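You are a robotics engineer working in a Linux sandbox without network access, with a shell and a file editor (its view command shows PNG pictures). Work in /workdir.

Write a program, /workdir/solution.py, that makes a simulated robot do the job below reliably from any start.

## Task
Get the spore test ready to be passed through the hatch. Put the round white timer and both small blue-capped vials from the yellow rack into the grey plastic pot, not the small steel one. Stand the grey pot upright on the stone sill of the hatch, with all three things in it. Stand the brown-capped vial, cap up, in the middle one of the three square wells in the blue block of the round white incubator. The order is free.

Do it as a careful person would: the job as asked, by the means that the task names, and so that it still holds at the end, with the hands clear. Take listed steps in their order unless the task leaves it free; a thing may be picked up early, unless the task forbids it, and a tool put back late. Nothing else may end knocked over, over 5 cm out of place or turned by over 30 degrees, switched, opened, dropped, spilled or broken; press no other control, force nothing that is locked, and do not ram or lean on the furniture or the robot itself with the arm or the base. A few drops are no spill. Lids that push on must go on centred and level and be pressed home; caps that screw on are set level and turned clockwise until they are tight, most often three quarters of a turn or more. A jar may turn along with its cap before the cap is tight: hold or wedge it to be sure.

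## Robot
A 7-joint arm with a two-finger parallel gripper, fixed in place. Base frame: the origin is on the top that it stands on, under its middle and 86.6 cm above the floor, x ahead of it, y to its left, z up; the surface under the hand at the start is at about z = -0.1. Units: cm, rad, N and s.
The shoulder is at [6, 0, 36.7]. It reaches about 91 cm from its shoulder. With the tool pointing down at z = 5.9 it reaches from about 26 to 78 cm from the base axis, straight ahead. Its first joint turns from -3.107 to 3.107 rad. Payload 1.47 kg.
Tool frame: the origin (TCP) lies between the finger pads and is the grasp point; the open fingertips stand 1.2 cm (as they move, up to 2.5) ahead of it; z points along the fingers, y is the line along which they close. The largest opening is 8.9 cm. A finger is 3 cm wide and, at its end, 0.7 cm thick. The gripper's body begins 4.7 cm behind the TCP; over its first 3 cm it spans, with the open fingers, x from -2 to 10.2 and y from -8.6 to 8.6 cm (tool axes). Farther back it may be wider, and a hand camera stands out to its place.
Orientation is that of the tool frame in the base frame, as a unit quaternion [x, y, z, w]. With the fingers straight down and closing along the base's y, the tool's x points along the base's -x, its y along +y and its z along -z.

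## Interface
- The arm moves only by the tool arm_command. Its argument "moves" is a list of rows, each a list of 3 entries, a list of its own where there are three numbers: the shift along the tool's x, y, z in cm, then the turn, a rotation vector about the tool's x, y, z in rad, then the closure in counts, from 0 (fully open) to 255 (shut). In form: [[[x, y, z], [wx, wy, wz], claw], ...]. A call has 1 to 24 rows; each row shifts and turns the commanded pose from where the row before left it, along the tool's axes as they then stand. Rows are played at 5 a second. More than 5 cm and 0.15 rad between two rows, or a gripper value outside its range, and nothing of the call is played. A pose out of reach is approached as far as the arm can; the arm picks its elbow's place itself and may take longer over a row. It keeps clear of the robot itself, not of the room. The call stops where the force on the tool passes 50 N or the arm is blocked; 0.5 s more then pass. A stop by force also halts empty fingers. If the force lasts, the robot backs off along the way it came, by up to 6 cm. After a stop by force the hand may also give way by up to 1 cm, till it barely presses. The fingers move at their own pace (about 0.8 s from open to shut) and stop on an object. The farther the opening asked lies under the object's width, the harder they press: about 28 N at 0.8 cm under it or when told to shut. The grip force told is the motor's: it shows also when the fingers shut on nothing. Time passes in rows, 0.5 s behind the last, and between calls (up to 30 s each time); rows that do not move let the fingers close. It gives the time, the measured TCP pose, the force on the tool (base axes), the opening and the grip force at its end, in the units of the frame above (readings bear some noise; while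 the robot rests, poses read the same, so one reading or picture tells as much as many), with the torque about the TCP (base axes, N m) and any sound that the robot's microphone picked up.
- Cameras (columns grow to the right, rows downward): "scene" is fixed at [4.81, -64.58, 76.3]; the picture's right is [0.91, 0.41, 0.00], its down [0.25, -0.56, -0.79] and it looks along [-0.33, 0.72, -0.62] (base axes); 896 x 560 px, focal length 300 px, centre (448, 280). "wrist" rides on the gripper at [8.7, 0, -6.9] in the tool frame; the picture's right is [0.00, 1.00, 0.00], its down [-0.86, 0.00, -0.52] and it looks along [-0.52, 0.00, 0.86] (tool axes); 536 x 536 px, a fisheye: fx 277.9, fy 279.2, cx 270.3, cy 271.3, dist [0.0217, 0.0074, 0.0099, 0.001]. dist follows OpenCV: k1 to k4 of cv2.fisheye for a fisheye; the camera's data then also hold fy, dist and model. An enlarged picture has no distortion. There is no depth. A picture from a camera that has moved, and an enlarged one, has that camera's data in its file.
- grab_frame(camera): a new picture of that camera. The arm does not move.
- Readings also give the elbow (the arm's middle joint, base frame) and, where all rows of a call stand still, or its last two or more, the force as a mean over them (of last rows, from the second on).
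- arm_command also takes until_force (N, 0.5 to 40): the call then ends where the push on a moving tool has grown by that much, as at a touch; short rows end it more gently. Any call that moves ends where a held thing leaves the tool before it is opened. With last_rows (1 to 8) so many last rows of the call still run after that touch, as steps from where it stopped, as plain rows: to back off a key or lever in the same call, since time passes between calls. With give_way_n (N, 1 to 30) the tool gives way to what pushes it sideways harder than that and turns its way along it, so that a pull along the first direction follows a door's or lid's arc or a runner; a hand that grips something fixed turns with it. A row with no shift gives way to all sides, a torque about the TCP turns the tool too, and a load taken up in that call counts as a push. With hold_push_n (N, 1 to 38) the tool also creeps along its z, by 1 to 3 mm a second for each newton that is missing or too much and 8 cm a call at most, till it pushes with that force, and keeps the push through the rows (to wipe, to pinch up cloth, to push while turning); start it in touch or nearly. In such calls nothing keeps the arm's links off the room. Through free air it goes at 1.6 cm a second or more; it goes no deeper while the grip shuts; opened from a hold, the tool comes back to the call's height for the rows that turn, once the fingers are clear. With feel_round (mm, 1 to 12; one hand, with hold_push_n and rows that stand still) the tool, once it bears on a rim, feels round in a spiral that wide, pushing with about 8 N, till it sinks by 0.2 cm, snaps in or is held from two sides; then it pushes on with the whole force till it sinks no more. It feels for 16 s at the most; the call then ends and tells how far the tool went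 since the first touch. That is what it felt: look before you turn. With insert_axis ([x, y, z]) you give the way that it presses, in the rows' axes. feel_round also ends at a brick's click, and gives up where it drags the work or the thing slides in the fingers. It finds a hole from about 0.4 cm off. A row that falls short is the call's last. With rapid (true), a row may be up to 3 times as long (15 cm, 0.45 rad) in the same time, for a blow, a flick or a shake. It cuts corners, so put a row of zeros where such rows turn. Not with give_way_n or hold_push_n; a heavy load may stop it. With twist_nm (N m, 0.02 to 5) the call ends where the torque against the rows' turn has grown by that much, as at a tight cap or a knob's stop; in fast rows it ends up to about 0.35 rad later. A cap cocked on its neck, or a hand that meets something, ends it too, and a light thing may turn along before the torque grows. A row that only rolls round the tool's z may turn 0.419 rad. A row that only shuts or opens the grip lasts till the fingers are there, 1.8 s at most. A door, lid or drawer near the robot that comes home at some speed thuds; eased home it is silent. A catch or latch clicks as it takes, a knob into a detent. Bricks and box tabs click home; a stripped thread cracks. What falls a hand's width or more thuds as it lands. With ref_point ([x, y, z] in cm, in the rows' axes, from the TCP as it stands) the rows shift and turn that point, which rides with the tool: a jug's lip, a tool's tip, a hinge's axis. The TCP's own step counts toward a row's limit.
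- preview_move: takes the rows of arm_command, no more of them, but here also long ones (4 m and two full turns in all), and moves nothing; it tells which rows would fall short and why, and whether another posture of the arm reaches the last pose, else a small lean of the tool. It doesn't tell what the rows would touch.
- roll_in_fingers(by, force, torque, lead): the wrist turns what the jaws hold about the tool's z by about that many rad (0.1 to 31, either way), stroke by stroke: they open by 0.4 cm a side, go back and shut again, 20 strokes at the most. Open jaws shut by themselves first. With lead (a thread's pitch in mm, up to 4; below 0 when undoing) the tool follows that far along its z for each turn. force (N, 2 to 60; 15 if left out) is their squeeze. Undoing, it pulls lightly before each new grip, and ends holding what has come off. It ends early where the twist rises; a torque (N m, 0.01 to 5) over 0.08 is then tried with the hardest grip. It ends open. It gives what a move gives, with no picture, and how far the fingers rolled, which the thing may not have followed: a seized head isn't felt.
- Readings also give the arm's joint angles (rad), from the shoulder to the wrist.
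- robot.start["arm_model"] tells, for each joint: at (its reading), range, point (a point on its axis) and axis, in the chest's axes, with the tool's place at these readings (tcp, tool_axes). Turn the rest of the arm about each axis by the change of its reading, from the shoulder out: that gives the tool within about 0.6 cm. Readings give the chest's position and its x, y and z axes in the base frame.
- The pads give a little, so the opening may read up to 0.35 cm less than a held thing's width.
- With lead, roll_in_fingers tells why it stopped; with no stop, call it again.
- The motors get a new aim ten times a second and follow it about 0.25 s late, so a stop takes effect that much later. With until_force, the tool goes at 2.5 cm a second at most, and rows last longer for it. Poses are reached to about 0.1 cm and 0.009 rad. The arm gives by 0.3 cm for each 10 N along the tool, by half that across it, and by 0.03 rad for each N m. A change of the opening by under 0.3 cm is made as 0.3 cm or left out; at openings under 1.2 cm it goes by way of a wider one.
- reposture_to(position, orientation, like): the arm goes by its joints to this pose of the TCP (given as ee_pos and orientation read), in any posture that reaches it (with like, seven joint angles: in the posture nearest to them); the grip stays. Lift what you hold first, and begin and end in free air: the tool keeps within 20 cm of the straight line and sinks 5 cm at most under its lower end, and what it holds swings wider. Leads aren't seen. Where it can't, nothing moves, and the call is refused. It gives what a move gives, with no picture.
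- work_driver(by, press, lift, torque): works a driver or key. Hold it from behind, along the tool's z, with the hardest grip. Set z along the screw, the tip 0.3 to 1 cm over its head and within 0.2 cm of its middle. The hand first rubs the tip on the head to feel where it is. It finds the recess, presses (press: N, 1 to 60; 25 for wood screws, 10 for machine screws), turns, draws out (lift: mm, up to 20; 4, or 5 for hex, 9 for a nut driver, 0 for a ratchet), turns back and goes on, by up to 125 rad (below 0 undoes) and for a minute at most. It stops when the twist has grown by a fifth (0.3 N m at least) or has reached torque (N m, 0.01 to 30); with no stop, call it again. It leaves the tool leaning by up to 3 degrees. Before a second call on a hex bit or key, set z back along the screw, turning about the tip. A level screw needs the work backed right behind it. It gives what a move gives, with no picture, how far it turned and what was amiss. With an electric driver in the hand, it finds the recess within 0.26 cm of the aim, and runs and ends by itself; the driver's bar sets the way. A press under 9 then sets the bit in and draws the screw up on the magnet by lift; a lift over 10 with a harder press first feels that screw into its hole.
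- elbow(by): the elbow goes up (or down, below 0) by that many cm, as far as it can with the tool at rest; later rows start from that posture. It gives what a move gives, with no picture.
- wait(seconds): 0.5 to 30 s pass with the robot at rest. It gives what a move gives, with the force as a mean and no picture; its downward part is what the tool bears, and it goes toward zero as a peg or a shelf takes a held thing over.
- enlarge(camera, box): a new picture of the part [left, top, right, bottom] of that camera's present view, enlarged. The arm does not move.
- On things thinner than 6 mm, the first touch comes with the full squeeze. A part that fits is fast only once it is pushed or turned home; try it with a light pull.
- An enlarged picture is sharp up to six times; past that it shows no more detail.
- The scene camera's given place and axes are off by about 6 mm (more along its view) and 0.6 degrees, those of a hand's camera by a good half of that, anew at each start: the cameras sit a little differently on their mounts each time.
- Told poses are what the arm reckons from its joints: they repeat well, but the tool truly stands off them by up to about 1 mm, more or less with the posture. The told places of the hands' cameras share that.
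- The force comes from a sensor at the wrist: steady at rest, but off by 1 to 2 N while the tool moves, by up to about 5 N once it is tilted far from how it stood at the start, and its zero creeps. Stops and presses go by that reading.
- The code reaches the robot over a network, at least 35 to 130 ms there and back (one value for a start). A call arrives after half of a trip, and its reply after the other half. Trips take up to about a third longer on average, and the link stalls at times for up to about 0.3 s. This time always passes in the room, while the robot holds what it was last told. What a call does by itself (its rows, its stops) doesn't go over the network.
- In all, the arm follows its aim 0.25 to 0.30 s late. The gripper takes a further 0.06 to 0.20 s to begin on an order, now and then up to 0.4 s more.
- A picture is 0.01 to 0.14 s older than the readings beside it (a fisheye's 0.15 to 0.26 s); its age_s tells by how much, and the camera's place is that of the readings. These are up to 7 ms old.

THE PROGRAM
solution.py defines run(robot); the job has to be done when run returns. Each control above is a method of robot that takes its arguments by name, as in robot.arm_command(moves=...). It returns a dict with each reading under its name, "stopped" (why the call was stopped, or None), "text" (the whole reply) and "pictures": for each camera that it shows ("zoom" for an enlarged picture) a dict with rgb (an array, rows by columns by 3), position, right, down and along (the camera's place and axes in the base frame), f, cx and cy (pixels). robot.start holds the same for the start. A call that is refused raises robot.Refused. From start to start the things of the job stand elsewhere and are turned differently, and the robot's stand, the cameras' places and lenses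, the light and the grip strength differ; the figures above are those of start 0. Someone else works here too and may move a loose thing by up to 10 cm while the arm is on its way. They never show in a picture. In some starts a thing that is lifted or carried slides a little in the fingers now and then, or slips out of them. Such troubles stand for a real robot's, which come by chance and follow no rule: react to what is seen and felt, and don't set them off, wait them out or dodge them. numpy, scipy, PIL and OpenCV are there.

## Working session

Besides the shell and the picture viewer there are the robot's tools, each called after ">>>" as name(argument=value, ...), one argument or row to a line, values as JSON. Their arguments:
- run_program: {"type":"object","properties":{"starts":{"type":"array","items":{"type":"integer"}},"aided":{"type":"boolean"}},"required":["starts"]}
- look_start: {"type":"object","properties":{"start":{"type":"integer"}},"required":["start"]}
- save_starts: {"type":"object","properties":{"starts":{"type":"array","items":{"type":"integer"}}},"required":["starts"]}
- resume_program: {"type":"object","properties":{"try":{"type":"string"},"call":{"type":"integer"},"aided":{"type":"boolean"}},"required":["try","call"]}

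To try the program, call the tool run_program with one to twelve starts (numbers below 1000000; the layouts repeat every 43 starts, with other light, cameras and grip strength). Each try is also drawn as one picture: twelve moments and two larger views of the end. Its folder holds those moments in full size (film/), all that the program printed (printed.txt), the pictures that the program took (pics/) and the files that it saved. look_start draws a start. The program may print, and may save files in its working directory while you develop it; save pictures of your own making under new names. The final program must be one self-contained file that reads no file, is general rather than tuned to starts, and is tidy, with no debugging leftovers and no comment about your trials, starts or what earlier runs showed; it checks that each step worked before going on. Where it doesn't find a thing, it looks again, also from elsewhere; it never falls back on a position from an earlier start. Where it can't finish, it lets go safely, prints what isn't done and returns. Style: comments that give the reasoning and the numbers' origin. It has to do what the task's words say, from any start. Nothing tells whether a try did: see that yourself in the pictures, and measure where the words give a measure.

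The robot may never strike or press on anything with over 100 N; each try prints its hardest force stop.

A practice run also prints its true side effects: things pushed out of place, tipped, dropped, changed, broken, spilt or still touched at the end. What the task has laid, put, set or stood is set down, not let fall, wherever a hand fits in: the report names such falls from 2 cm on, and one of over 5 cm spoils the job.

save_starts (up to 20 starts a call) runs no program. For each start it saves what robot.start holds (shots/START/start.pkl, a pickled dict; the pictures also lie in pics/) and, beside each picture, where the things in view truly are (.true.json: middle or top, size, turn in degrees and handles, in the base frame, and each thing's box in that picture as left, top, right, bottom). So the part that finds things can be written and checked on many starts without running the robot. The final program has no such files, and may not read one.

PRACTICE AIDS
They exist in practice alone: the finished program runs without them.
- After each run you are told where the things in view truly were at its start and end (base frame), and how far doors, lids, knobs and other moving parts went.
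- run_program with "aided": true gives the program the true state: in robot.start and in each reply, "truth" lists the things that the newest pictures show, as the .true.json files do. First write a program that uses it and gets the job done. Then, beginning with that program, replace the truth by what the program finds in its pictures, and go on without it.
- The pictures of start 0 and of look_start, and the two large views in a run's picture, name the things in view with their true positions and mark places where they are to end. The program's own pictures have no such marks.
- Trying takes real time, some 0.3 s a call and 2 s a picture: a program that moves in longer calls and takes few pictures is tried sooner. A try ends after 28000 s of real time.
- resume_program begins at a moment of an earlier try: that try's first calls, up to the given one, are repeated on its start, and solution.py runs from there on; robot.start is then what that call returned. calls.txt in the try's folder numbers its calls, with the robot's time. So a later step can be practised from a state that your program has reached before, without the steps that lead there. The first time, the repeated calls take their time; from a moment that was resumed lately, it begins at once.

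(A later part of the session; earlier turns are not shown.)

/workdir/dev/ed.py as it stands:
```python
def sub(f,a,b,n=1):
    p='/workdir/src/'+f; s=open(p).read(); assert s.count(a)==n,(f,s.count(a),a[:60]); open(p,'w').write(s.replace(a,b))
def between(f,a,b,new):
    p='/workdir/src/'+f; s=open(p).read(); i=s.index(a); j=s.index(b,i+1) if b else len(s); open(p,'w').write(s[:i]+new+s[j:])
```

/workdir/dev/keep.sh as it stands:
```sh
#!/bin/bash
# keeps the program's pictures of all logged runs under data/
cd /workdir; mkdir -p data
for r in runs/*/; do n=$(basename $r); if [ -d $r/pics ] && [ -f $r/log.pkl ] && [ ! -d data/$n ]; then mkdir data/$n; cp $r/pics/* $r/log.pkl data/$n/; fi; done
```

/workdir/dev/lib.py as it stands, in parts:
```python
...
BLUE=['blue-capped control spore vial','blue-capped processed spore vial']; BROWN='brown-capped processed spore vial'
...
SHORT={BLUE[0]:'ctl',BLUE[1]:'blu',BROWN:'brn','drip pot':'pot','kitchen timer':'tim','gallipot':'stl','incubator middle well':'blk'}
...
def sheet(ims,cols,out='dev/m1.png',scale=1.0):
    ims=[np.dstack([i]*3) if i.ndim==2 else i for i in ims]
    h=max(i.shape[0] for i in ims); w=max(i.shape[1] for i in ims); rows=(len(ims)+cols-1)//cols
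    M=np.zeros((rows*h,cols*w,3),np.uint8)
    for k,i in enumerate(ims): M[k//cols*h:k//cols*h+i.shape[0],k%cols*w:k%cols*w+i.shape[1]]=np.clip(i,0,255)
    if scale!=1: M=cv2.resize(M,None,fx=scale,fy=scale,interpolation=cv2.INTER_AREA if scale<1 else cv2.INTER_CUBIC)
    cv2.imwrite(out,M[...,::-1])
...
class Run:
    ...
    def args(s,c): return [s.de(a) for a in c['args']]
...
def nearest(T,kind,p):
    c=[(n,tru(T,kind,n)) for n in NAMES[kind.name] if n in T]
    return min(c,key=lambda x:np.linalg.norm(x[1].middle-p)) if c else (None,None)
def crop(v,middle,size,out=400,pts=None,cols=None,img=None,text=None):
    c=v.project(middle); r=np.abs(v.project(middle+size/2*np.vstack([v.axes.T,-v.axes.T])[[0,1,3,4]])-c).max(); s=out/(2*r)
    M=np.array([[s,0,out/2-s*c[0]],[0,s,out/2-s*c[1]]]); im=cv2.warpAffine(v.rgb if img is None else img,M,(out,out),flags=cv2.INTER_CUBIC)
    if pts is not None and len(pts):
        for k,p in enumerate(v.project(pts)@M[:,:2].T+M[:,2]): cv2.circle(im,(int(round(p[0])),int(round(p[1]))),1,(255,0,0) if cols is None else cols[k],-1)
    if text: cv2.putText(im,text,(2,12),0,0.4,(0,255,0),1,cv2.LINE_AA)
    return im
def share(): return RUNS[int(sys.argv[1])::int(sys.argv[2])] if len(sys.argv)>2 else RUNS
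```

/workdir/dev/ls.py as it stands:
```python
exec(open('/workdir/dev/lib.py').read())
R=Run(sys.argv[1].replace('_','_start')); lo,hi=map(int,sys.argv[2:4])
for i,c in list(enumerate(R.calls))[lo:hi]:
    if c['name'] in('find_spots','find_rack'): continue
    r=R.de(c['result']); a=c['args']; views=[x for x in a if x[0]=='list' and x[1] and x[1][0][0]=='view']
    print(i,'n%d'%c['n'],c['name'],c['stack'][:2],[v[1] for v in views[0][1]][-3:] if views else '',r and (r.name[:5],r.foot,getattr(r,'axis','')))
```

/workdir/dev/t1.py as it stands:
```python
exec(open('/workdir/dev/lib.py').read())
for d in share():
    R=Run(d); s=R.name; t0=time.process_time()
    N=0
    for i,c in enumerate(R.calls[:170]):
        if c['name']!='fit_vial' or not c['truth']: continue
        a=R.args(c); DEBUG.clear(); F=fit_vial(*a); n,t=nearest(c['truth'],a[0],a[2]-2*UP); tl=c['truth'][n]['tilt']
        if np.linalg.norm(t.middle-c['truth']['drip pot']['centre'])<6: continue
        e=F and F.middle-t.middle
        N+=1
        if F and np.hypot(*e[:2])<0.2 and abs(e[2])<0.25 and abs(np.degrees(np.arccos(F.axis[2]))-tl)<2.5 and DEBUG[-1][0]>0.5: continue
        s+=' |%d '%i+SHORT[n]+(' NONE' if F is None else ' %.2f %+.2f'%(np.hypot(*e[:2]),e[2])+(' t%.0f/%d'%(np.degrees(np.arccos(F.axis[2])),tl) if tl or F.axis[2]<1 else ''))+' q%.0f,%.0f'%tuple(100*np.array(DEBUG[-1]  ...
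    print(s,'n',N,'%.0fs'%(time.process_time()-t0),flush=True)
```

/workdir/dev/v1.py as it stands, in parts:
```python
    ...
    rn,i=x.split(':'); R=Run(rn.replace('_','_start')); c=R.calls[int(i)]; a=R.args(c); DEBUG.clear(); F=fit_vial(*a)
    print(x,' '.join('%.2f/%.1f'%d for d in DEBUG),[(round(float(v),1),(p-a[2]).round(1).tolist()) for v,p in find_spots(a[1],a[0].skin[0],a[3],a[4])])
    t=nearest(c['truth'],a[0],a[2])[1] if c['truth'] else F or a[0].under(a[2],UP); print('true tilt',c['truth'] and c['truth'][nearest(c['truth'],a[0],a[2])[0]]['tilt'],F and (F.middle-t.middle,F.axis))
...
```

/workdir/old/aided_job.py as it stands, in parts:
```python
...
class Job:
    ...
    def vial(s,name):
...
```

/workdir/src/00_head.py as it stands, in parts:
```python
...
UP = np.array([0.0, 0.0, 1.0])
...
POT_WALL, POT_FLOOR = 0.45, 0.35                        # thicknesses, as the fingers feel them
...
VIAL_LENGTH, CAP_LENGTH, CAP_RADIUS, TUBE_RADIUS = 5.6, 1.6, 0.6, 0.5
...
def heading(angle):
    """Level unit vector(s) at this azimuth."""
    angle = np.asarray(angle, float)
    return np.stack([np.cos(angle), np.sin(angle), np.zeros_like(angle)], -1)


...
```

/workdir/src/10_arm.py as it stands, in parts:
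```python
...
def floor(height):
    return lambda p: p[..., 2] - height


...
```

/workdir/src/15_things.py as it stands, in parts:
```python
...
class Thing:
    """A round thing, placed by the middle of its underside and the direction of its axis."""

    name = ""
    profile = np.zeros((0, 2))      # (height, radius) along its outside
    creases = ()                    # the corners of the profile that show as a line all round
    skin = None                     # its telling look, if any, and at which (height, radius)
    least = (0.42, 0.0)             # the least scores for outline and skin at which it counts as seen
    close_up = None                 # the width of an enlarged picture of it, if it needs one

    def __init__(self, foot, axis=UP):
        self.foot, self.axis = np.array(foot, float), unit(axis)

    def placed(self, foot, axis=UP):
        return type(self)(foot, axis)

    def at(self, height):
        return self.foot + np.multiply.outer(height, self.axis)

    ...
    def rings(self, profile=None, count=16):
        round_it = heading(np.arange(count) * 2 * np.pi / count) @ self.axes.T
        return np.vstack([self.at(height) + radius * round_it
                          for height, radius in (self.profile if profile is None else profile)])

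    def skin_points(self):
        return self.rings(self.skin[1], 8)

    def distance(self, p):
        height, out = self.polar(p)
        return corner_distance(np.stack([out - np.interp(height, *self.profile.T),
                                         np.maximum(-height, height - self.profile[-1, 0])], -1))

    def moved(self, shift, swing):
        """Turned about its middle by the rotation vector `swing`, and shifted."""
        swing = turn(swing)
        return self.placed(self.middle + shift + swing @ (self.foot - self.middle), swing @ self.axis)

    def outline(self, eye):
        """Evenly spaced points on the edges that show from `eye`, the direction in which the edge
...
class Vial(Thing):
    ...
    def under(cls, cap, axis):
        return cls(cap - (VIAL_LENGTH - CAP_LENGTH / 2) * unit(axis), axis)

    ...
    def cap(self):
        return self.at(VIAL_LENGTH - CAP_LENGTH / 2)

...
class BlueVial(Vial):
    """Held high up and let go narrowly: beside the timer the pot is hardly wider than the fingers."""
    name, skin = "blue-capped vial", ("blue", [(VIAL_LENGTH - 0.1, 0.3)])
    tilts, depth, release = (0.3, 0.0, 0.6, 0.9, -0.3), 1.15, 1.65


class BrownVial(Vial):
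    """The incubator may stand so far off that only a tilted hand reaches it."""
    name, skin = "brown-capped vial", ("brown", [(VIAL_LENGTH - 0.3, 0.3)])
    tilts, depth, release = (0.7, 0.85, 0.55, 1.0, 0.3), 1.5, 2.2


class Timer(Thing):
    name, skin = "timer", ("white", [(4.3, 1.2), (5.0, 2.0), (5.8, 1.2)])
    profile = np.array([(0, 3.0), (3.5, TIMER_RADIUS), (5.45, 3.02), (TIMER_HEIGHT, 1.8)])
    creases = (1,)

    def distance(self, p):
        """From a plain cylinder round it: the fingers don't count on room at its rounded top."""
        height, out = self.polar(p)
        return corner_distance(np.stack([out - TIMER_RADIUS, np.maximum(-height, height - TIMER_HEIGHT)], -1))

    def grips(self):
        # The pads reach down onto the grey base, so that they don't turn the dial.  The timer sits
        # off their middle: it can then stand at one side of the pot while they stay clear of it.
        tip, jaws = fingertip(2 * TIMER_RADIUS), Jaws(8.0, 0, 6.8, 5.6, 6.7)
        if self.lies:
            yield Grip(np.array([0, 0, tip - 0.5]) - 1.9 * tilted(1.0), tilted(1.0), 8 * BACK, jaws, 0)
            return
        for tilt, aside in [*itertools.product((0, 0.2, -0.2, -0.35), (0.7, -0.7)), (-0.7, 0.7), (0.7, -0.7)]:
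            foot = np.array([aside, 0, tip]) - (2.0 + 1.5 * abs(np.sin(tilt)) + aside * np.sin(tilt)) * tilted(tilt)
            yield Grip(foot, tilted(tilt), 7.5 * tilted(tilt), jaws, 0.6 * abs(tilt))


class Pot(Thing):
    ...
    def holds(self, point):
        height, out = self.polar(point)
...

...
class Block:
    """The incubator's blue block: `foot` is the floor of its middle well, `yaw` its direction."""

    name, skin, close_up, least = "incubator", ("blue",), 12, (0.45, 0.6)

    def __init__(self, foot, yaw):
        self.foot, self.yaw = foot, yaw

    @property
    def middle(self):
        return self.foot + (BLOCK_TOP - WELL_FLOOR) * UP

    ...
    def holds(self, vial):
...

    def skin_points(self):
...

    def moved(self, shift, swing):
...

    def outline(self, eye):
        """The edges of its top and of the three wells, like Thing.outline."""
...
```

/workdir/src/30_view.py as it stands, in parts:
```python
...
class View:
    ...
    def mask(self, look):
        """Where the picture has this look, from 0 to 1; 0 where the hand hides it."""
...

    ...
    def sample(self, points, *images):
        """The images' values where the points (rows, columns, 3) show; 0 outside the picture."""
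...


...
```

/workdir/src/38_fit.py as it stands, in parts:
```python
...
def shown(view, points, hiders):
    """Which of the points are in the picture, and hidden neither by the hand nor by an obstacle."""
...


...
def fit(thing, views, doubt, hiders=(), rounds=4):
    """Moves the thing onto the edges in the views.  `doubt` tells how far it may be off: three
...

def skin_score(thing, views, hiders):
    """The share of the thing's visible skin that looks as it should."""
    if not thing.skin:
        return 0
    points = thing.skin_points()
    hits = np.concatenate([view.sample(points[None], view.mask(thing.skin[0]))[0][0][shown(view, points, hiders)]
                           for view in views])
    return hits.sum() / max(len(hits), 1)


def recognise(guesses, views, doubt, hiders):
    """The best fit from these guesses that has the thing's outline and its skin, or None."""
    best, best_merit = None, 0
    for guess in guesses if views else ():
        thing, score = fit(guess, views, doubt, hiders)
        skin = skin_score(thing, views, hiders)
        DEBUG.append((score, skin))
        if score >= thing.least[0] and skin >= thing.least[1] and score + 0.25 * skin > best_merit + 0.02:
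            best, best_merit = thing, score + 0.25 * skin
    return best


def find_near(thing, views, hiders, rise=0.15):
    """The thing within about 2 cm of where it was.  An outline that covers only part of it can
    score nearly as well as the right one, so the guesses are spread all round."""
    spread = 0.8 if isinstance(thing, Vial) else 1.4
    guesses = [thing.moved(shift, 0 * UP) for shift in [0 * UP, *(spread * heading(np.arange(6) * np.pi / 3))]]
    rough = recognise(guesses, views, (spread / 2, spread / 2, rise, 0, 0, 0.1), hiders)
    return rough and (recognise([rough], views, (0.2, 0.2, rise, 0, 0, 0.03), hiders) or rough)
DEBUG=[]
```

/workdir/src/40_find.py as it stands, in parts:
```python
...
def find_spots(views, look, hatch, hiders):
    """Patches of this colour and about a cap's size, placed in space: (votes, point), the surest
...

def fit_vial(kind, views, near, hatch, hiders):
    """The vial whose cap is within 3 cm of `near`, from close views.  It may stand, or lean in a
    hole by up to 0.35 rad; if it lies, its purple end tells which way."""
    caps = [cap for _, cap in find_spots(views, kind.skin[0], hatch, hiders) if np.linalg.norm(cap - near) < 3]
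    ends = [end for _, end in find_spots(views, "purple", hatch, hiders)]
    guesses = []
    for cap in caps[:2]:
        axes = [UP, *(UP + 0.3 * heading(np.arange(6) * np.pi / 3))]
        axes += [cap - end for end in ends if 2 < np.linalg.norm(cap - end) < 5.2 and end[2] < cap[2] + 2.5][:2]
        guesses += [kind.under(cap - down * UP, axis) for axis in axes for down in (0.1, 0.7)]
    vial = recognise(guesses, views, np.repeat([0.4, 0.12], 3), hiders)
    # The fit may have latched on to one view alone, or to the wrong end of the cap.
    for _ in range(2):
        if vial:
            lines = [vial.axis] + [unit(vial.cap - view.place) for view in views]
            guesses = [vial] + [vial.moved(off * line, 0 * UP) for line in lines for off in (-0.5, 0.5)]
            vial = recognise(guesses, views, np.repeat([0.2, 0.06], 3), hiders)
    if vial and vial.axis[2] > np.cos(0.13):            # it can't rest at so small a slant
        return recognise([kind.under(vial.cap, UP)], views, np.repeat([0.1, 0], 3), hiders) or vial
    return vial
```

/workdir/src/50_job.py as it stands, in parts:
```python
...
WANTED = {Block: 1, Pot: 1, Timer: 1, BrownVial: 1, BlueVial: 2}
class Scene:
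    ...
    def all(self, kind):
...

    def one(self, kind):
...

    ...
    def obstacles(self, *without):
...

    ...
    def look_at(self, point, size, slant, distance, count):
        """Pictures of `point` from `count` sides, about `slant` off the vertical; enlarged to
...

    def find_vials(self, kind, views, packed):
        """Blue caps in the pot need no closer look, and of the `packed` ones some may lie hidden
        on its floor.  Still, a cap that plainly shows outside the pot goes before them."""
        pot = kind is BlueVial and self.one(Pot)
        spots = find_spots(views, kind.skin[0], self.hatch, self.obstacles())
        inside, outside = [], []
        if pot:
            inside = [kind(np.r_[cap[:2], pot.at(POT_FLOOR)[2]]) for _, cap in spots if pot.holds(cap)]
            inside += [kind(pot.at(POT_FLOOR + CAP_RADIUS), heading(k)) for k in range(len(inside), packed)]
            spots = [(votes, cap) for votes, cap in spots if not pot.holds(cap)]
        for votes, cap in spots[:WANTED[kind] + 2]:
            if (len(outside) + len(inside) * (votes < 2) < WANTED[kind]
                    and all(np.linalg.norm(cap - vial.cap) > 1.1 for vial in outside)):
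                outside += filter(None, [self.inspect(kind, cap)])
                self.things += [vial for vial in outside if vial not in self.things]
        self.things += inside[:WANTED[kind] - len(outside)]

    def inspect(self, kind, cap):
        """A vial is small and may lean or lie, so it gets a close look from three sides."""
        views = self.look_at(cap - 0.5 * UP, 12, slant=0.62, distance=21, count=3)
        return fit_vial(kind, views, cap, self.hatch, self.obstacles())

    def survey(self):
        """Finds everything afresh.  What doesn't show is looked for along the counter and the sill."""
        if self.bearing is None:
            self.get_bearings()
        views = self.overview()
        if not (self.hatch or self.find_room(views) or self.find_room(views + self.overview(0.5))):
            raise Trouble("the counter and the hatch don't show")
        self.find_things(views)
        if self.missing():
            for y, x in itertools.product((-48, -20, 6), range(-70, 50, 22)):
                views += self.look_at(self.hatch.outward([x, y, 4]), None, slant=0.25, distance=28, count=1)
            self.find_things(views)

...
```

>>> run_program(
  starts=[51,55,56,58],
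  aided=true,
)

```text
start 51: the program ran to its end; ended at 2705 s after 1634 calls; force stops 0; side effects: none; picture: runs/020_start51/film.png
truly, at the start (base frame, cm): kitchen timer middle [15.5, -27.8, 1.3], turned -138.0 degrees; drip pot middle [45.5, -20.4, 2.6], turned 26.0 degrees; blue-capped control spore vial middle [35.4, -44.6, 3.0], turned -45.0 degrees; blue-capped processed spore vial middle [38.4, -47.5, 3.0], turned -45.0 degrees; hatch sill top [40.0, 21.1, 7.4], turned -45.0 degrees; brown-capped processed spore vial middle [32.4, -41.6, 3.0], turned -45.0 degrees; incubator middle well top [69.5, -55.7, 3.6], turned -45.0 degrees; dial middle [15.5, -27.8, 4.4], turned to 0.0 degrees (shut 0.0, open 355.0); hatch right bolt middle [60.0, -14.4, 56.9], slid to 0.0 (shut 0.0, open 4.0); gallipot middle [58.8, -33.9, 1.8], turned -45.0 degrees; vial rack middle [36.9, -46.1, 1.1], turned -45.0 degrees
truly, at the end (base frame, cm): kitchen timer middle [55.7, 6.4, 9.5], turned -174.0 degrees; drip pot middle [55.5, 5.0, 10.4], turned -52.0 degrees; blue-capped control spore vial middle [41.0, -41.9, 0.1], turned -145.0 degrees; hatch sill top [40.0, 21.1, 7.4], turned -45.0 degrees; brown-capped processed spore vial middle [69.5, -55.7, 6.4], turned 14.0 degrees; incubator middle well top [69.5, -55.7, 3.6], turned -45.0 degrees; vial rack middle [36.9, -46.1, 1.1], turned -44.0 degrees; gallipot middle [58.8, -33.9, 1.8], turned -45.0 degrees
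truly, parts that move: dial turns from 0 (shut) to 355 (open) degrees: 0 at the start, 0 to 1 on the way, 1 at the end; hatch right bolt slides from 0 (shut) to 40 (open) mm: 0 at the start, 0 to 0 on the way, 0 at the end; hatch left bolt slides from 0 (shut) to 40 (open) mm: 0 at the start, 0 to 0 on the way, 0 at the end; sealer jaw turns from 0 (shut) to 36 (open) degrees: 36 at the start, 36 to 36 on the way, 36 at the end
 it found no way there; nothing moved
  MISS spot blue-capped cont 179
  MISS fit_vial  blue-capped co 180 ghost
Looking again: no grip on the blue-capped vial has room.
  MISS spot blue-capped cont 191
   refused reposture_to 1113 it found no way there; nothing moved
   refused reposture_to 1114 it found no way there; nothing moved
   refused reposture_to 1115 it found no way there; nothing moved
   refused reposture_to 1116 it found no way there; nothing moved
   POSTURE off 1117 [-0.17  0.01  0.17 -0.   -0.01  0.    0.01]
   refused reposture_to 1120 it found no way there; nothing moved
   refused reposture_to 1121 it found no way there; nothing moved
   refused reposture_to 1122 it found no way there; nothing moved
   refused reposture_to 1122 it found no way there; nothing moved
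   refused reposture_to 1123 it found no way there; nothing moved
  MISS spot blue-capped cont 203
  MISS fit_vial  blue-capped co 204 ghost
Looking again: no grip on the blue-capped vial has room.
  MISS spot blue-capped cont 215
   refused reposture_to 1258 it found no way there; nothing moved
   refused reposture_to 1259 it found no way there; nothing moved
   refused reposture_to 1260 it found no way there; nothing moved
   refused reposture_to 1264 it found no way there; nothing moved
   refused reposture_to 1265 it found no way there; nothing moved
   refused reposture_to 1266 it found no way there; nothing moved
   refused reposture_to 1266 it found no way there; nothing moved
   refused reposture_to 1267 it found no way there; nothing moved
  MISS spot blue-capped cont 227
  MISS fit_vial  blue-capped co 228 ghost
Looking again: no grip on the blue-capped vial has room.
  MISS spot blue-capped cont 239
   refused reposture_to 1401 it found no way there; nothing moved
   refused reposture_to 1402 it found no way there; nothing moved
   refused reposture_to 1403 it found no way there; nothing moved
   refused reposture_to 1407 it found no way there; nothing moved
   refused reposture_to 1408 it found no way there; nothing moved
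   refused reposture_to 1409 it found no way there; nothing moved
   refused reposture_to 1409 it found no way there; nothing moved
   refused reposture_to 1410 it found no way there; nothing moved
  MISS spot blue-capped cont 251
  MISS fit_vial  blue-capped co 252 ghost
  MISS spot blue-capped cont 266
dz5.75; brown 1.18 dz0.01; timer 6.10 dz0.21; blue- 1.18 dz6.93; blue- 1.18 dz1.20; grey  0.30 dz-0.20; end t 2705.3 calls 1564 pics 409 cpu 675

start 55: the program ran to its end; ended at 843 s after 513 calls; force stops 0; side effects: none; picture: runs/020_start55/film.png
truly, at the start (base frame, cm): kitchen timer middle [26.0, -38.4, 1.4], turned 159.0 degrees; drip pot middle [43.0, -20.7, 2.7], turned -68.0 degrees; blue-capped control spore vial middle [37.9, -37.9, 3.0], turned -43.0 degrees; blue-capped processed spore vial middle [41.0, -40.8, 3.0], turned -43.0 degrees; hatch sill top [40.7, 27.9, 7.4], turned -43.0 degrees; brown-capped processed spore vial middle [34.8, -35.1, 3.0], turned -43.0 degrees; incubator middle well top [72.3, -48.2, 3.6], turned -43.0 degrees; dial middle [26.0, -38.4, 4.4], turned to 0.0 degrees (shut 0.0, open 355.0); vial rack middle [39.4, -39.4, 1.1], turned -43.0 degrees
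truly, at the end (base frame, cm): kitchen timer middle [55.5, 13.5, 9.6], turned 164.0 degrees; drip pot middle [56.2, 12.2, 10.5], turned -87.0 degrees; blue-capped control spore vial middle [59.3, 13.0, 8.4], turned -171.0 degrees; hatch sill top [40.7, 27.9, 7.4], turned -43.0 degrees; brown-capped processed spore vial middle [72.2, -48.2, 6.4], turned -23.0 degrees; incubator middle well top [72.3, -48.2, 3.6], turned -43.0 degrees; vial rack middle [39.4, -39.4, 1.1], turned -43.0 degrees; gallipot middle [60.9, -26.6, 1.9], turned -43.0 degrees
truly, parts that move: dial turns from 0 (shut) to 355 (open) degrees: 0 at the start, 0 to 0 on the way, 0 at the end
faults {'brown-capped vial': 'transit', 'blue-capped vial': 'transit'}
INJECT brown-capped vial transit! at [ 39.3  -39.41  16.01] call 81
Looking again: injected.
INJECT blue-capped vial transit! at [ 43.55 -28.69  14.28] call 221
Looking again: injected.
  MISS find_nea take blue-capped co 59 none
Looking again: the blue-capped vial isn't where it was.
  MISS find_nea take drip pot 79 [-0.55  0.24 -0.46]
  MISS spot blue-capped cont 92
brown 1.24 dz9.48; brown 1.24 dz-0.22; timer 6.20 dz0.57; blue- 1.24 dz7.18; blue- 1.21 dz1.58; blue- 1.15 dz0.02; blue- 1.15 dz0.07; blue- 1.24 dz0.74; grey  0.56 dz-0.28; end t 843.3 calls 513 pics 116 cpu 113

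start 56: the program ran to its end; ended at 714 s after 428 calls; force stops 0; side effects: none; picture: runs/020_start56/film.png
truly, at the start (base frame, cm): kitchen timer middle [27.3, 7.5, 1.3], turned 22.0 degrees; drip pot middle [43.9, 10.6, 2.6], turned -166.0 degrees; blue-capped control spore vial middle [59.1, -2.3, 3.0], turned 7.0 degrees; blue-capped processed spore vial middle [63.3, -1.8, 3.0], turned 7.0 degrees; brown-capped processed spore vial middle [55.0, -2.8, 3.0], turned 7.0 degrees; incubator middle well top [89.1, 17.4, 3.6], turned 7.0 degrees; vial rack middle [61.2, -2.0, 1.1], turned 7.0 degrees; dial middle [27.3, 7.5, 4.3], turned to 0.0 degrees (shut 0.0, open 355.0)
truly, at the end (base frame, cm): drip pot middle [32.6, 44.2, 10.4], turned 154.0 degrees; hatch sill top [10.7, 42.4, 7.4], turned 7.0 degrees; brown-capped processed spore vial middle [89.2, 17.4, 6.4], turned 38.0 degrees; incubator middle well top [89.1, 17.4, 3.6], turned 7.0 degrees; vial rack middle [61.2, -2.0, 1.1], turned 7.0 degrees; gallipot middle [65.4, 22.6, 1.8], turned 7.0 degrees
truly, parts that move: dial turns from 0 (shut) to 355 (open) degrees: 0 at the start, 0 to 0.1 on the way, 0 at the end; sealer jaw turns from 0 (shut) to 36 (open) degrees: 36 at the start, 36 to 36 on the way, 36 at the end
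faults {'brown-capped vial': 'transit', 'blue-capped vial': 'transit'}
INJECT brown-capped vial transit! at [56.7  -1.84 14.51] call 88
Looking again: injected.
   POSTURE off 125 [ 0.16  0.   -0.16  0.    0.01 -0.   -0.  ]
INJECT blue-capped vial transit! at [54.5   6.5  14.56] call 222
Looking again: injected.
  MISS spot blue-capped cont 76
brown 1.23 dz8.02; brown 1.17 dz-0.25; timer 6.16 dz0.46; blue- 1.23 dz7.58; blue- 1.23 dz0.20; blue- 1.17 dz-0.28; blue- 1.23 dz0.70; grey  0.88 dz-0.25; end t 713.8 calls 428 pics 96 cpu 98

start 58: the program ran to its end; ended at 636 s after 406 calls; force stops 0; side effects: none; picture: runs/020_start58/film.png
truly, at the start (base frame, cm): kitchen timer middle [8.6, -20.2, 1.3], turned 41.0 degrees; drip pot middle [51.0, -19.1, 2.6], turned 154.0 degrees; blue-capped control spore vial middle [42.0, -36.1, 3.0], turned -43.0 degrees; blue-capped processed spore vial middle [45.0, -39.0, 3.0], turned -43.0 degrees; hatch sill top [45.1, 29.7, 7.4], turned -43.0 degrees; brown-capped processed spore vial middle [38.9, -33.2, 3.0], turned -43.0 degrees; incubator middle well top [76.3, -46.5, 3.6], turned -43.0 degrees; dial middle [8.6, -20.2, 4.4], turned to 0.0 degrees (shut 0.0, open 355.0); vial rack middle [43.5, -37.5, 1.1], turned -43.0 degrees
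truly, at the end (base frame, cm): kitchen timer middle [59.9, 14.4, 9.5], turned 82.0 degrees; drip pot middle [61.0, 13.8, 10.4], turned 151.0 degrees; blue-capped control spore vial middle [63.4, 13.7, 8.3], turned -18.0 degrees; blue-capped processed spore vial middle [64.1, 12.7, 8.7], turned -20.0 degrees; hatch sill top [45.1, 29.7, 7.4], turned -43.0 degrees; brown-capped processed spore vial middle [76.2, -46.6, 6.4], turned -25.0 degrees; incubator middle well top [76.3, -46.5, 3.6], turned -43.0 degrees; vial rack middle [43.5, -37.5, 1.1], turned -43.0 degrees; gallipot middle [65.1, -24.9, 1.8], turned -43.0 degrees
truly, parts that move: dial turns from 0 (shut) to 355 (open) degrees: 0 at the start, 0 to 1.2 on the way, 0.9 at the end
faults {'brown-capped vial': 'lift', 'blue-capped vial': 'lift'}
INJECT brown-capped vial lift at [ 38.17 -32.4   12.01] call 85
Looking again: lifting the brown-capped vial failed (injected).
INJECT blue-capped vial lift at [ 41.68 -35.73  13.31] call 218
Looking again: lifting the blue-capped vial failed (injected).
dz5.47; brown 1.22 dz-0.27; timer 6.12 dz0.50; dz6.18; blue- 1.22 dz0.18; blue- 1.22 dz0.17; grey  0.68 dz-0.16; end t 636.0 calls 406 pics 93 cpu 84
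```

```bash
cd /workdir && dev/keep.sh; grep -v "refused\|POSTURE" runs/020_start51/printed.txt | head -12 | cut -c1-120; python dev/ls.py 020_51 44 66 | grep "vial\|blue"; python dev/ls.py 020_55 50 62 | grep "vial\|blue"
```

```text
faults {'brown-capped vial': 'lift', 'blue-capped vial': 'transit'}
INJECT brown-capped vial lift at [ 31.89 -40.72  12.26] call 84
Looking again: lifting the brown-capped vial failed (injected).
  MISS find_nea take brown-capped p 30 none
Looking again: the brown-capped vial isn't where it was.
  MISS find_nea take brown-capped p 45 none
Looking again: the brown-capped vial isn't where it was.
INJECT blue-capped vial transit! at [ 40.5  -38.02  13.91] call 389
Looking again: injected.
  MISS spot blue-capped cont 79
  MISS spot blue-capped cont 92
  MISS fit_vial  blue-capped pr 94 ghost
55 n304 fit_vial ['inspect', 'find_vials'] [73, 74, 75] ('brown', array([ 32.77, -41.5 ,   0.25]), array([-0.29, -0.05,  0.95]))
57 n318 fit_vial ['inspect', 'find_vials'] [76, 77, 78] ('blue-', array([ 35.43, -44.56,   0.08]), array([0., 0., 1.]))
58 n331 fit_vial ['inspect', 'find_vials'] [79, 80, 81] ('blue-', array([ 38.42, -47.51,   0.07]), array([0., 0., 1.]))
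50 n282 fit_vial ['inspect', 'find_vials'] [63, 64, 65] ('blue-', array([ 40.96, -40.82,   0.09]), array([0., 0., 1.]))
51 n293 fit_vial ['inspect', 'find_vials'] [66, 67, 68] ('blue-', array([ 43.24, -29.49,   0.05]), array([-0.31, -0.95,  0.04]))
52 n298 find_near ['confirm', 'take'] [69] ('blue-', array([ 40.85, -40.68,   0.04]), array([0., 0., 1.]))
53 n302 find_near ['confirm', 'take'] [70] ('blue-', array([ 40.86, -40.7 ,   0.13]), array([0., 0., 1.]))
55 n314 find_near ['confirm', 'move'] [72] ('blue-', array([ 45.25, -22.63,  -0.19]), array([0., 0., 1.]))
56 n318 find_near ['confirm', 'take'] [73] ('blue-', array([ 43.35, -29.23,   0.15]), array([-0.33, -0.94,  0.04]))
57 n323 find_near ['confirm', 'take'] [74] ('blue-', array([ 43.36, -29.21,   0.1 ]), array([-0.33, -0.94,  0.04]))
58 n334 find_near ['confirm', 'move'] [75] ('blue-', array([ 46.28, -29.57,   0.22]), array([-0.3 , -0.95, -0.  ]))
```

```bash
cd /workdir && cat > /tmp/w.py <<'E'
exec(open('/workdir/dev/lib.py').read())
ims=[]
def show(R,i,size=9,ks=None,name=None):
    c=R.calls[i]; a=R.args(c); DEBUG.clear(); F=globals()[c['name']](*a); views=a[0] if c['name']=='find_spots' else a[1]
    print(R.name,i,c['name'],' '.join('%.2f/%.1f'%d for d in DEBUG[-8:]))
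    G=a[0] if c['name']=='find_near' else F if c['name']=='fit_vial' else None
    mid=G.middle if G else np.array(c['truth'][name]['centre'])
    for v in [v for v in views if shown(v,mid[None],[])[0]][:ks]:
        img=v.rgb.copy()
        if not G:
            for look,col in (('blue',(0,255,0)),('purple',(0,255,255))): img[v.mask(look)>0.5]=col
        ims.append(crop(v,mid,size,220,G and G.outline(v.place)[0],img=img,text='%s:%d'%(R.name,i)))
    if not G: print([(round(float(v),1),(p-mid).round(1).tolist()) for v,p in find_spots(views,'purple',*a[2:])[:5]])
R=Run('020_start51'); show(R,30); show(R,45); show(R,79,12,6,BLUE[0]); show(R,94); show(Run('020_start55'),59)
sheet(ims,6)
E
python /tmp/w.py
```

```text
020_51 30 find_near 0.67/0.3 0.39/0.0 0.27/0.0 0.28/0.2 0.27/0.0 0.32/0.0 0.36/0.2
020_51 45 find_near 0.67/0.1 0.46/0.3 0.28/0.0 0.32/0.2 0.30/0.0 0.33/0.0 0.40/0.2
020_51 79 find_spots 
[(8.0, [-0.9, 1.6, 0.2])]
020_51 94 fit_vial 0.63/0.0 0.54/0.1 0.51/0.2 0.66/0.0 0.54/0.0 0.65/0.0 0.00/0.0 0.41/0.4
020_55 59 find_near 0.49/0.0 0.29/0.0 0.41/0.0 0.28/0.0 0.31/0.0 0.45/0.0 0.48/0.0
```

View /workdir/dev/m1.png

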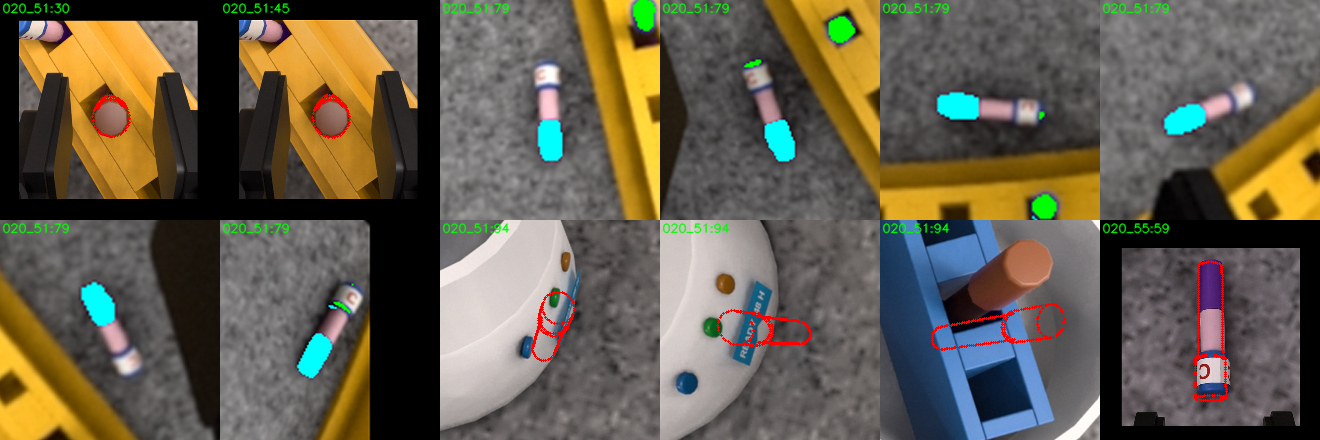

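```bash
cd /workdir && python - <<'E'
exec(open('/workdir/dev/ed.py').read())
sub('15_things.py','''    skin = None                     # its telling look, if any, and at which (height, radius)
''','''    skins = {}                      # its telling looks, each with the rings (height, radius) that have it
''')
sub('15_things.py','''    def skin_points(self):
        return self.rings(self.skin[1], 8)''','''    def skin_points(self, look):
        return self.rings(self.skins[look], 8)''')
sub('15_things.py','''    name, skin = "blue-capped vial", ("blue", [(VIAL_LENGTH - 0.1, 0.3)])
''','''    name, colour = "blue-capped vial", "blue"
    # One has a label round its cap, so from the side it is known by its purple end.
    skins = {colour: [(VIAL_LENGTH - 0.1, 0.3)], "purple": [(0.6, 0.2), (1.6, 0.2)]}
''')
sub('15_things.py','''    name, skin = "brown-capped vial", ("brown", [(VIAL_LENGTH - 0.3, 0.3)])
''','''    name, colour = "brown-capped vial", "brown"
    skins = {colour: [(VIAL_LENGTH - 0.3, 0.3)]}
''')
sub('15_things.py','name, skin = "timer", ("white", [(4.3, 1.2), (5.0, 2.0), (5.8, 1.2)])','name, skins = "timer", {"white": [(4.3, 1.2), (5.0, 2.0), (5.8, 1.2)]}')
sub('15_things.py','name, skin, close_up, least = "incubator", ("blue",)','name, skins, close_up, least = "incubator", ["blue"]')
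sub('15_things.py','''    def skin_points(self):
        spots''','''    def skin_points(self, _):
        spots''')
between('38_fit.py','def skin_score','def find_near','''def skin_score(thing, views, hiders):
    """The share of the thing's visible skin that looks as it should, for the look that does best."""
    shares = [0]
    for look in thing.skins:
        points = thing.skin_points(look)
        hits = np.concatenate([view.sample(points[None], view.mask(look))[0][0][shown(view, points, hiders)]
                               for view in views])
        shares.append(hits.sum() / max(len(hits), 4))
    return max(shares)


def recognise(guesses, views, doubt, hiders, enough=1.0):
    """The best fit from these guesses that has the thing's outline and its skin, or None.  An
    outline that scores `enough` does without the skin."""
    best, best_merit = None, 0
    for guess in guesses if views else ():
        thing, score = fit(guess, views, doubt, hiders)
        skin = skin_score(thing, views, hiders)
        DEBUG.append((score, skin))
        seen = score >= enough or (score >= thing.least[0] and skin >= thing.least[1])
        if seen and score + 0.25 * skin > best_merit + 0.02:
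            best, best_merit = thing, score + 0.25 * skin
            best.q = (score, skin)  # DEBUG
    return best


''')
sub('38_fit.py','(spread / 2, spread / 2, rise, 0, 0, 0.1), hiders)','(spread / 2, spread / 2, rise, 0, 0, 0.1), hiders, 0.55)')
sub('38_fit.py','(0.2, 0.2, rise, 0, 0, 0.03), hiders)','(0.2, 0.2, rise, 0, 0, 0.03), hiders, 0.55)')
between('40_find.py','def fit_vial','    vial = recognise(guesses, views, np.repeat([0.4','''def fit_vial(kind, views, near, hatch, hiders):
    """The vial whose cap or purple end is within 3 cm of `near`, from close views.  It may stand,
    lean in a hole by up to 0.35 rad, or lie."""
    caps, ends = ([(votes, spot) for votes, spot in find_spots(views, look, hatch, hiders)
                   if np.linalg.norm(spot - near) < 6] for look in (kind.colour, "purple"))
    leans = [UP, *(UP + 0.3 * heading(np.arange(6) * np.pi / 3))]
    guesses = [kind.under(cap, axis) for _, cap in caps[:4] if np.linalg.norm(cap - near) < 3 for axis in leans][:14]
    for votes, end in ends[:2]:
        guesses += [kind.under(cap, cap - end) for _, cap in caps[:3]
                    if 2 < np.linalg.norm(cap - end) < 5.2 and end[2] < cap[2] + 2.5]
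        if votes > 1.5 and np.linalg.norm(end - near) < 2:
            guesses += [kind(end - 1.2 * axis, axis) for axis in heading(np.arange(16) * np.pi / 8)]
    # A patch of colour lies on the vial's upper side, by more or less.
    guesses = [guess.moved(-down * UP, 0 * UP) for guess in guesses if guess.distance(near) < 2.4 for down in (0.1, 0.7)]
''')
between('50_job.py','    def find_vials','    def survey','''    def find_vials(self, kind, views, packed):
        """Blue vials in the pot need no closer look, and of the `packed` ones some may lie hidden
        on its floor.  Still, a vial that plainly shows outside the pot goes before them."""
        pot = kind is BlueVial and self.one(Pot)
        spots, inside = [], []
        for look in kind.skins:
            found = find_spots(views, look, self.hatch, self.obstacles())
            spots += [(votes, spot) for votes, spot in found if not (pot and pot.holds(spot))]
            inside += [kind(np.r_[spot[:2], pot.at(POT_FLOOR)[2]])
                       for _, spot in found if pot and pot.holds(spot)][len(inside):]
        if pot:
            inside += [kind(pot.at(POT_FLOOR + CAP_RADIUS), heading(k)) for k in range(len(inside), packed)]
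        looks = 0
        for votes, spot in sorted(spots, key=lambda spot: -spot[0]):
            if (len(self.all(kind)) + len(inside) * (votes < 2) < WANTED[kind] and looks < WANTED[kind] + 2
                    and all(vial.distance(spot) > 0.9 for vial in self.all(Vial))):
                looks += 1
                self.things += filter(None, [self.inspect(kind, spot)])
        self.things += inside[:WANTED[kind] - len(self.all(kind))]

    def inspect(self, kind, spot):
        """A vial is small and may lean or lie, so it gets a close look from three sides."""
        views = self.look_at(spot - 0.5 * UP, 12, slant=0.62, distance=21, count=3)
        return fit_vial(kind, views, spot, self.hatch, self.obstacles())

''')
open('dev/t1.py','w').write('''exec(open('/workdir/dev/lib.py').read())
Q=[]
for d in share():
    if len(sys.argv)>3 and os.path.basename(d)<sys.argv[3]: continue
    R=Run(d); s=''
    for i,c in enumerate(R.calls[:150]):
        if c['name']!='fit_vial' or not c['truth']: continue
        a=R.args(c); DEBUG.clear(); F=fit_vial(*a); n,t=nearest(c['truth'],a[0],a[2]-UP); tl=c['truth'][n]['tilt']
        if np.linalg.norm(t.middle-a[2])>4.5 or np.linalg.norm(t.middle-c['truth']['drip pot']['centre'])<6:
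            s+=' |%d '%i+('-' if F is None else 'GHOST %.2f %.2f'%F.q); continue
        e=F and F.middle-t.middle
        if F and np.hypot(*e[:2])<0.25 and abs(e[2])<0.35 and abs(np.degrees(np.arccos(F.axis[2]))-tl)<4.5: Q.append(F.q); continue
        s+=' |%d '%i+SHORT[n]+(' NONE' if F is None else ' %.2f %+.2f'%(np.hypot(*e[:2]),e[2])+' t%.0f/%d'%(np.degrees(np.arccos(F.axis[2])),tl)+' q%.2f,%.2f'%F.q)
    if s: print(R.name,s,flush=True)
print('good',len(Q),np.percentile(Q,[0,2,10,50],axis=0).T)
''')
E
sed -i 's/a\[0\].skin\[0\]/a[0].colour/g' dev/v1.py; dev/par.sh dev/t1.py
```

```text
015_24  |58 - |59 GHOST 0.53 0.66 |74 - |75 -
015_27  |44 GHOST 0.56 1.00
015_29  |12 -
015_36  |13 - |45 -
016_37  |42 brn 0.41 -0.21 t0/0 q0.68,1.00
018_51  |13 blu NONE |26 blu NONE |39 ctl 3.94 -0.16 t20/0 q0.73,1.00 |54 ctl 3.96 -0.18 t20/0 q0.74,1.00
018_54  |13 - |14 - |15 GHOST 0.63 0.83 |29 ctl 0.53 -1.48 t17/20 q0.40,0.45 |44 ctl 0.04 -1.57 t0/20 q0.36,0.42 |78 ctl 0.60 -1.08 t18/20 q0.37,0.67
018_56  |10 brn NONE |11 brn NONE |12 brn NONE |14 - |15 - |43 - |44 -
019_51  |13 blu NONE |14 - |27 blu NONE |28 - |29 GHOST 0.63 1.00
020_51  |81 - |94 GHOST 0.65 1.00 |132 GHOST 0.58 1.00 |144 -
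good 183 [[0.46 0.52 0.58 0.67]
 [0.73 0.85 0.95 1.  ]]
014_23  |37 -
015_31  |44 -
015_5  |44 GHOST 0.55 1.00 |45 - |46 -
018_55  |49 ctl NONE |50 GHOST 0.57 0.59
019_56  |10 brn NONE |11 brn NONE |12 brn NONE |14 ctl NONE |15 blu NONE
good 154 [[0.46 0.5  0.59 0.65]
 [0.75 0.76 0.99 1.  ]]
```

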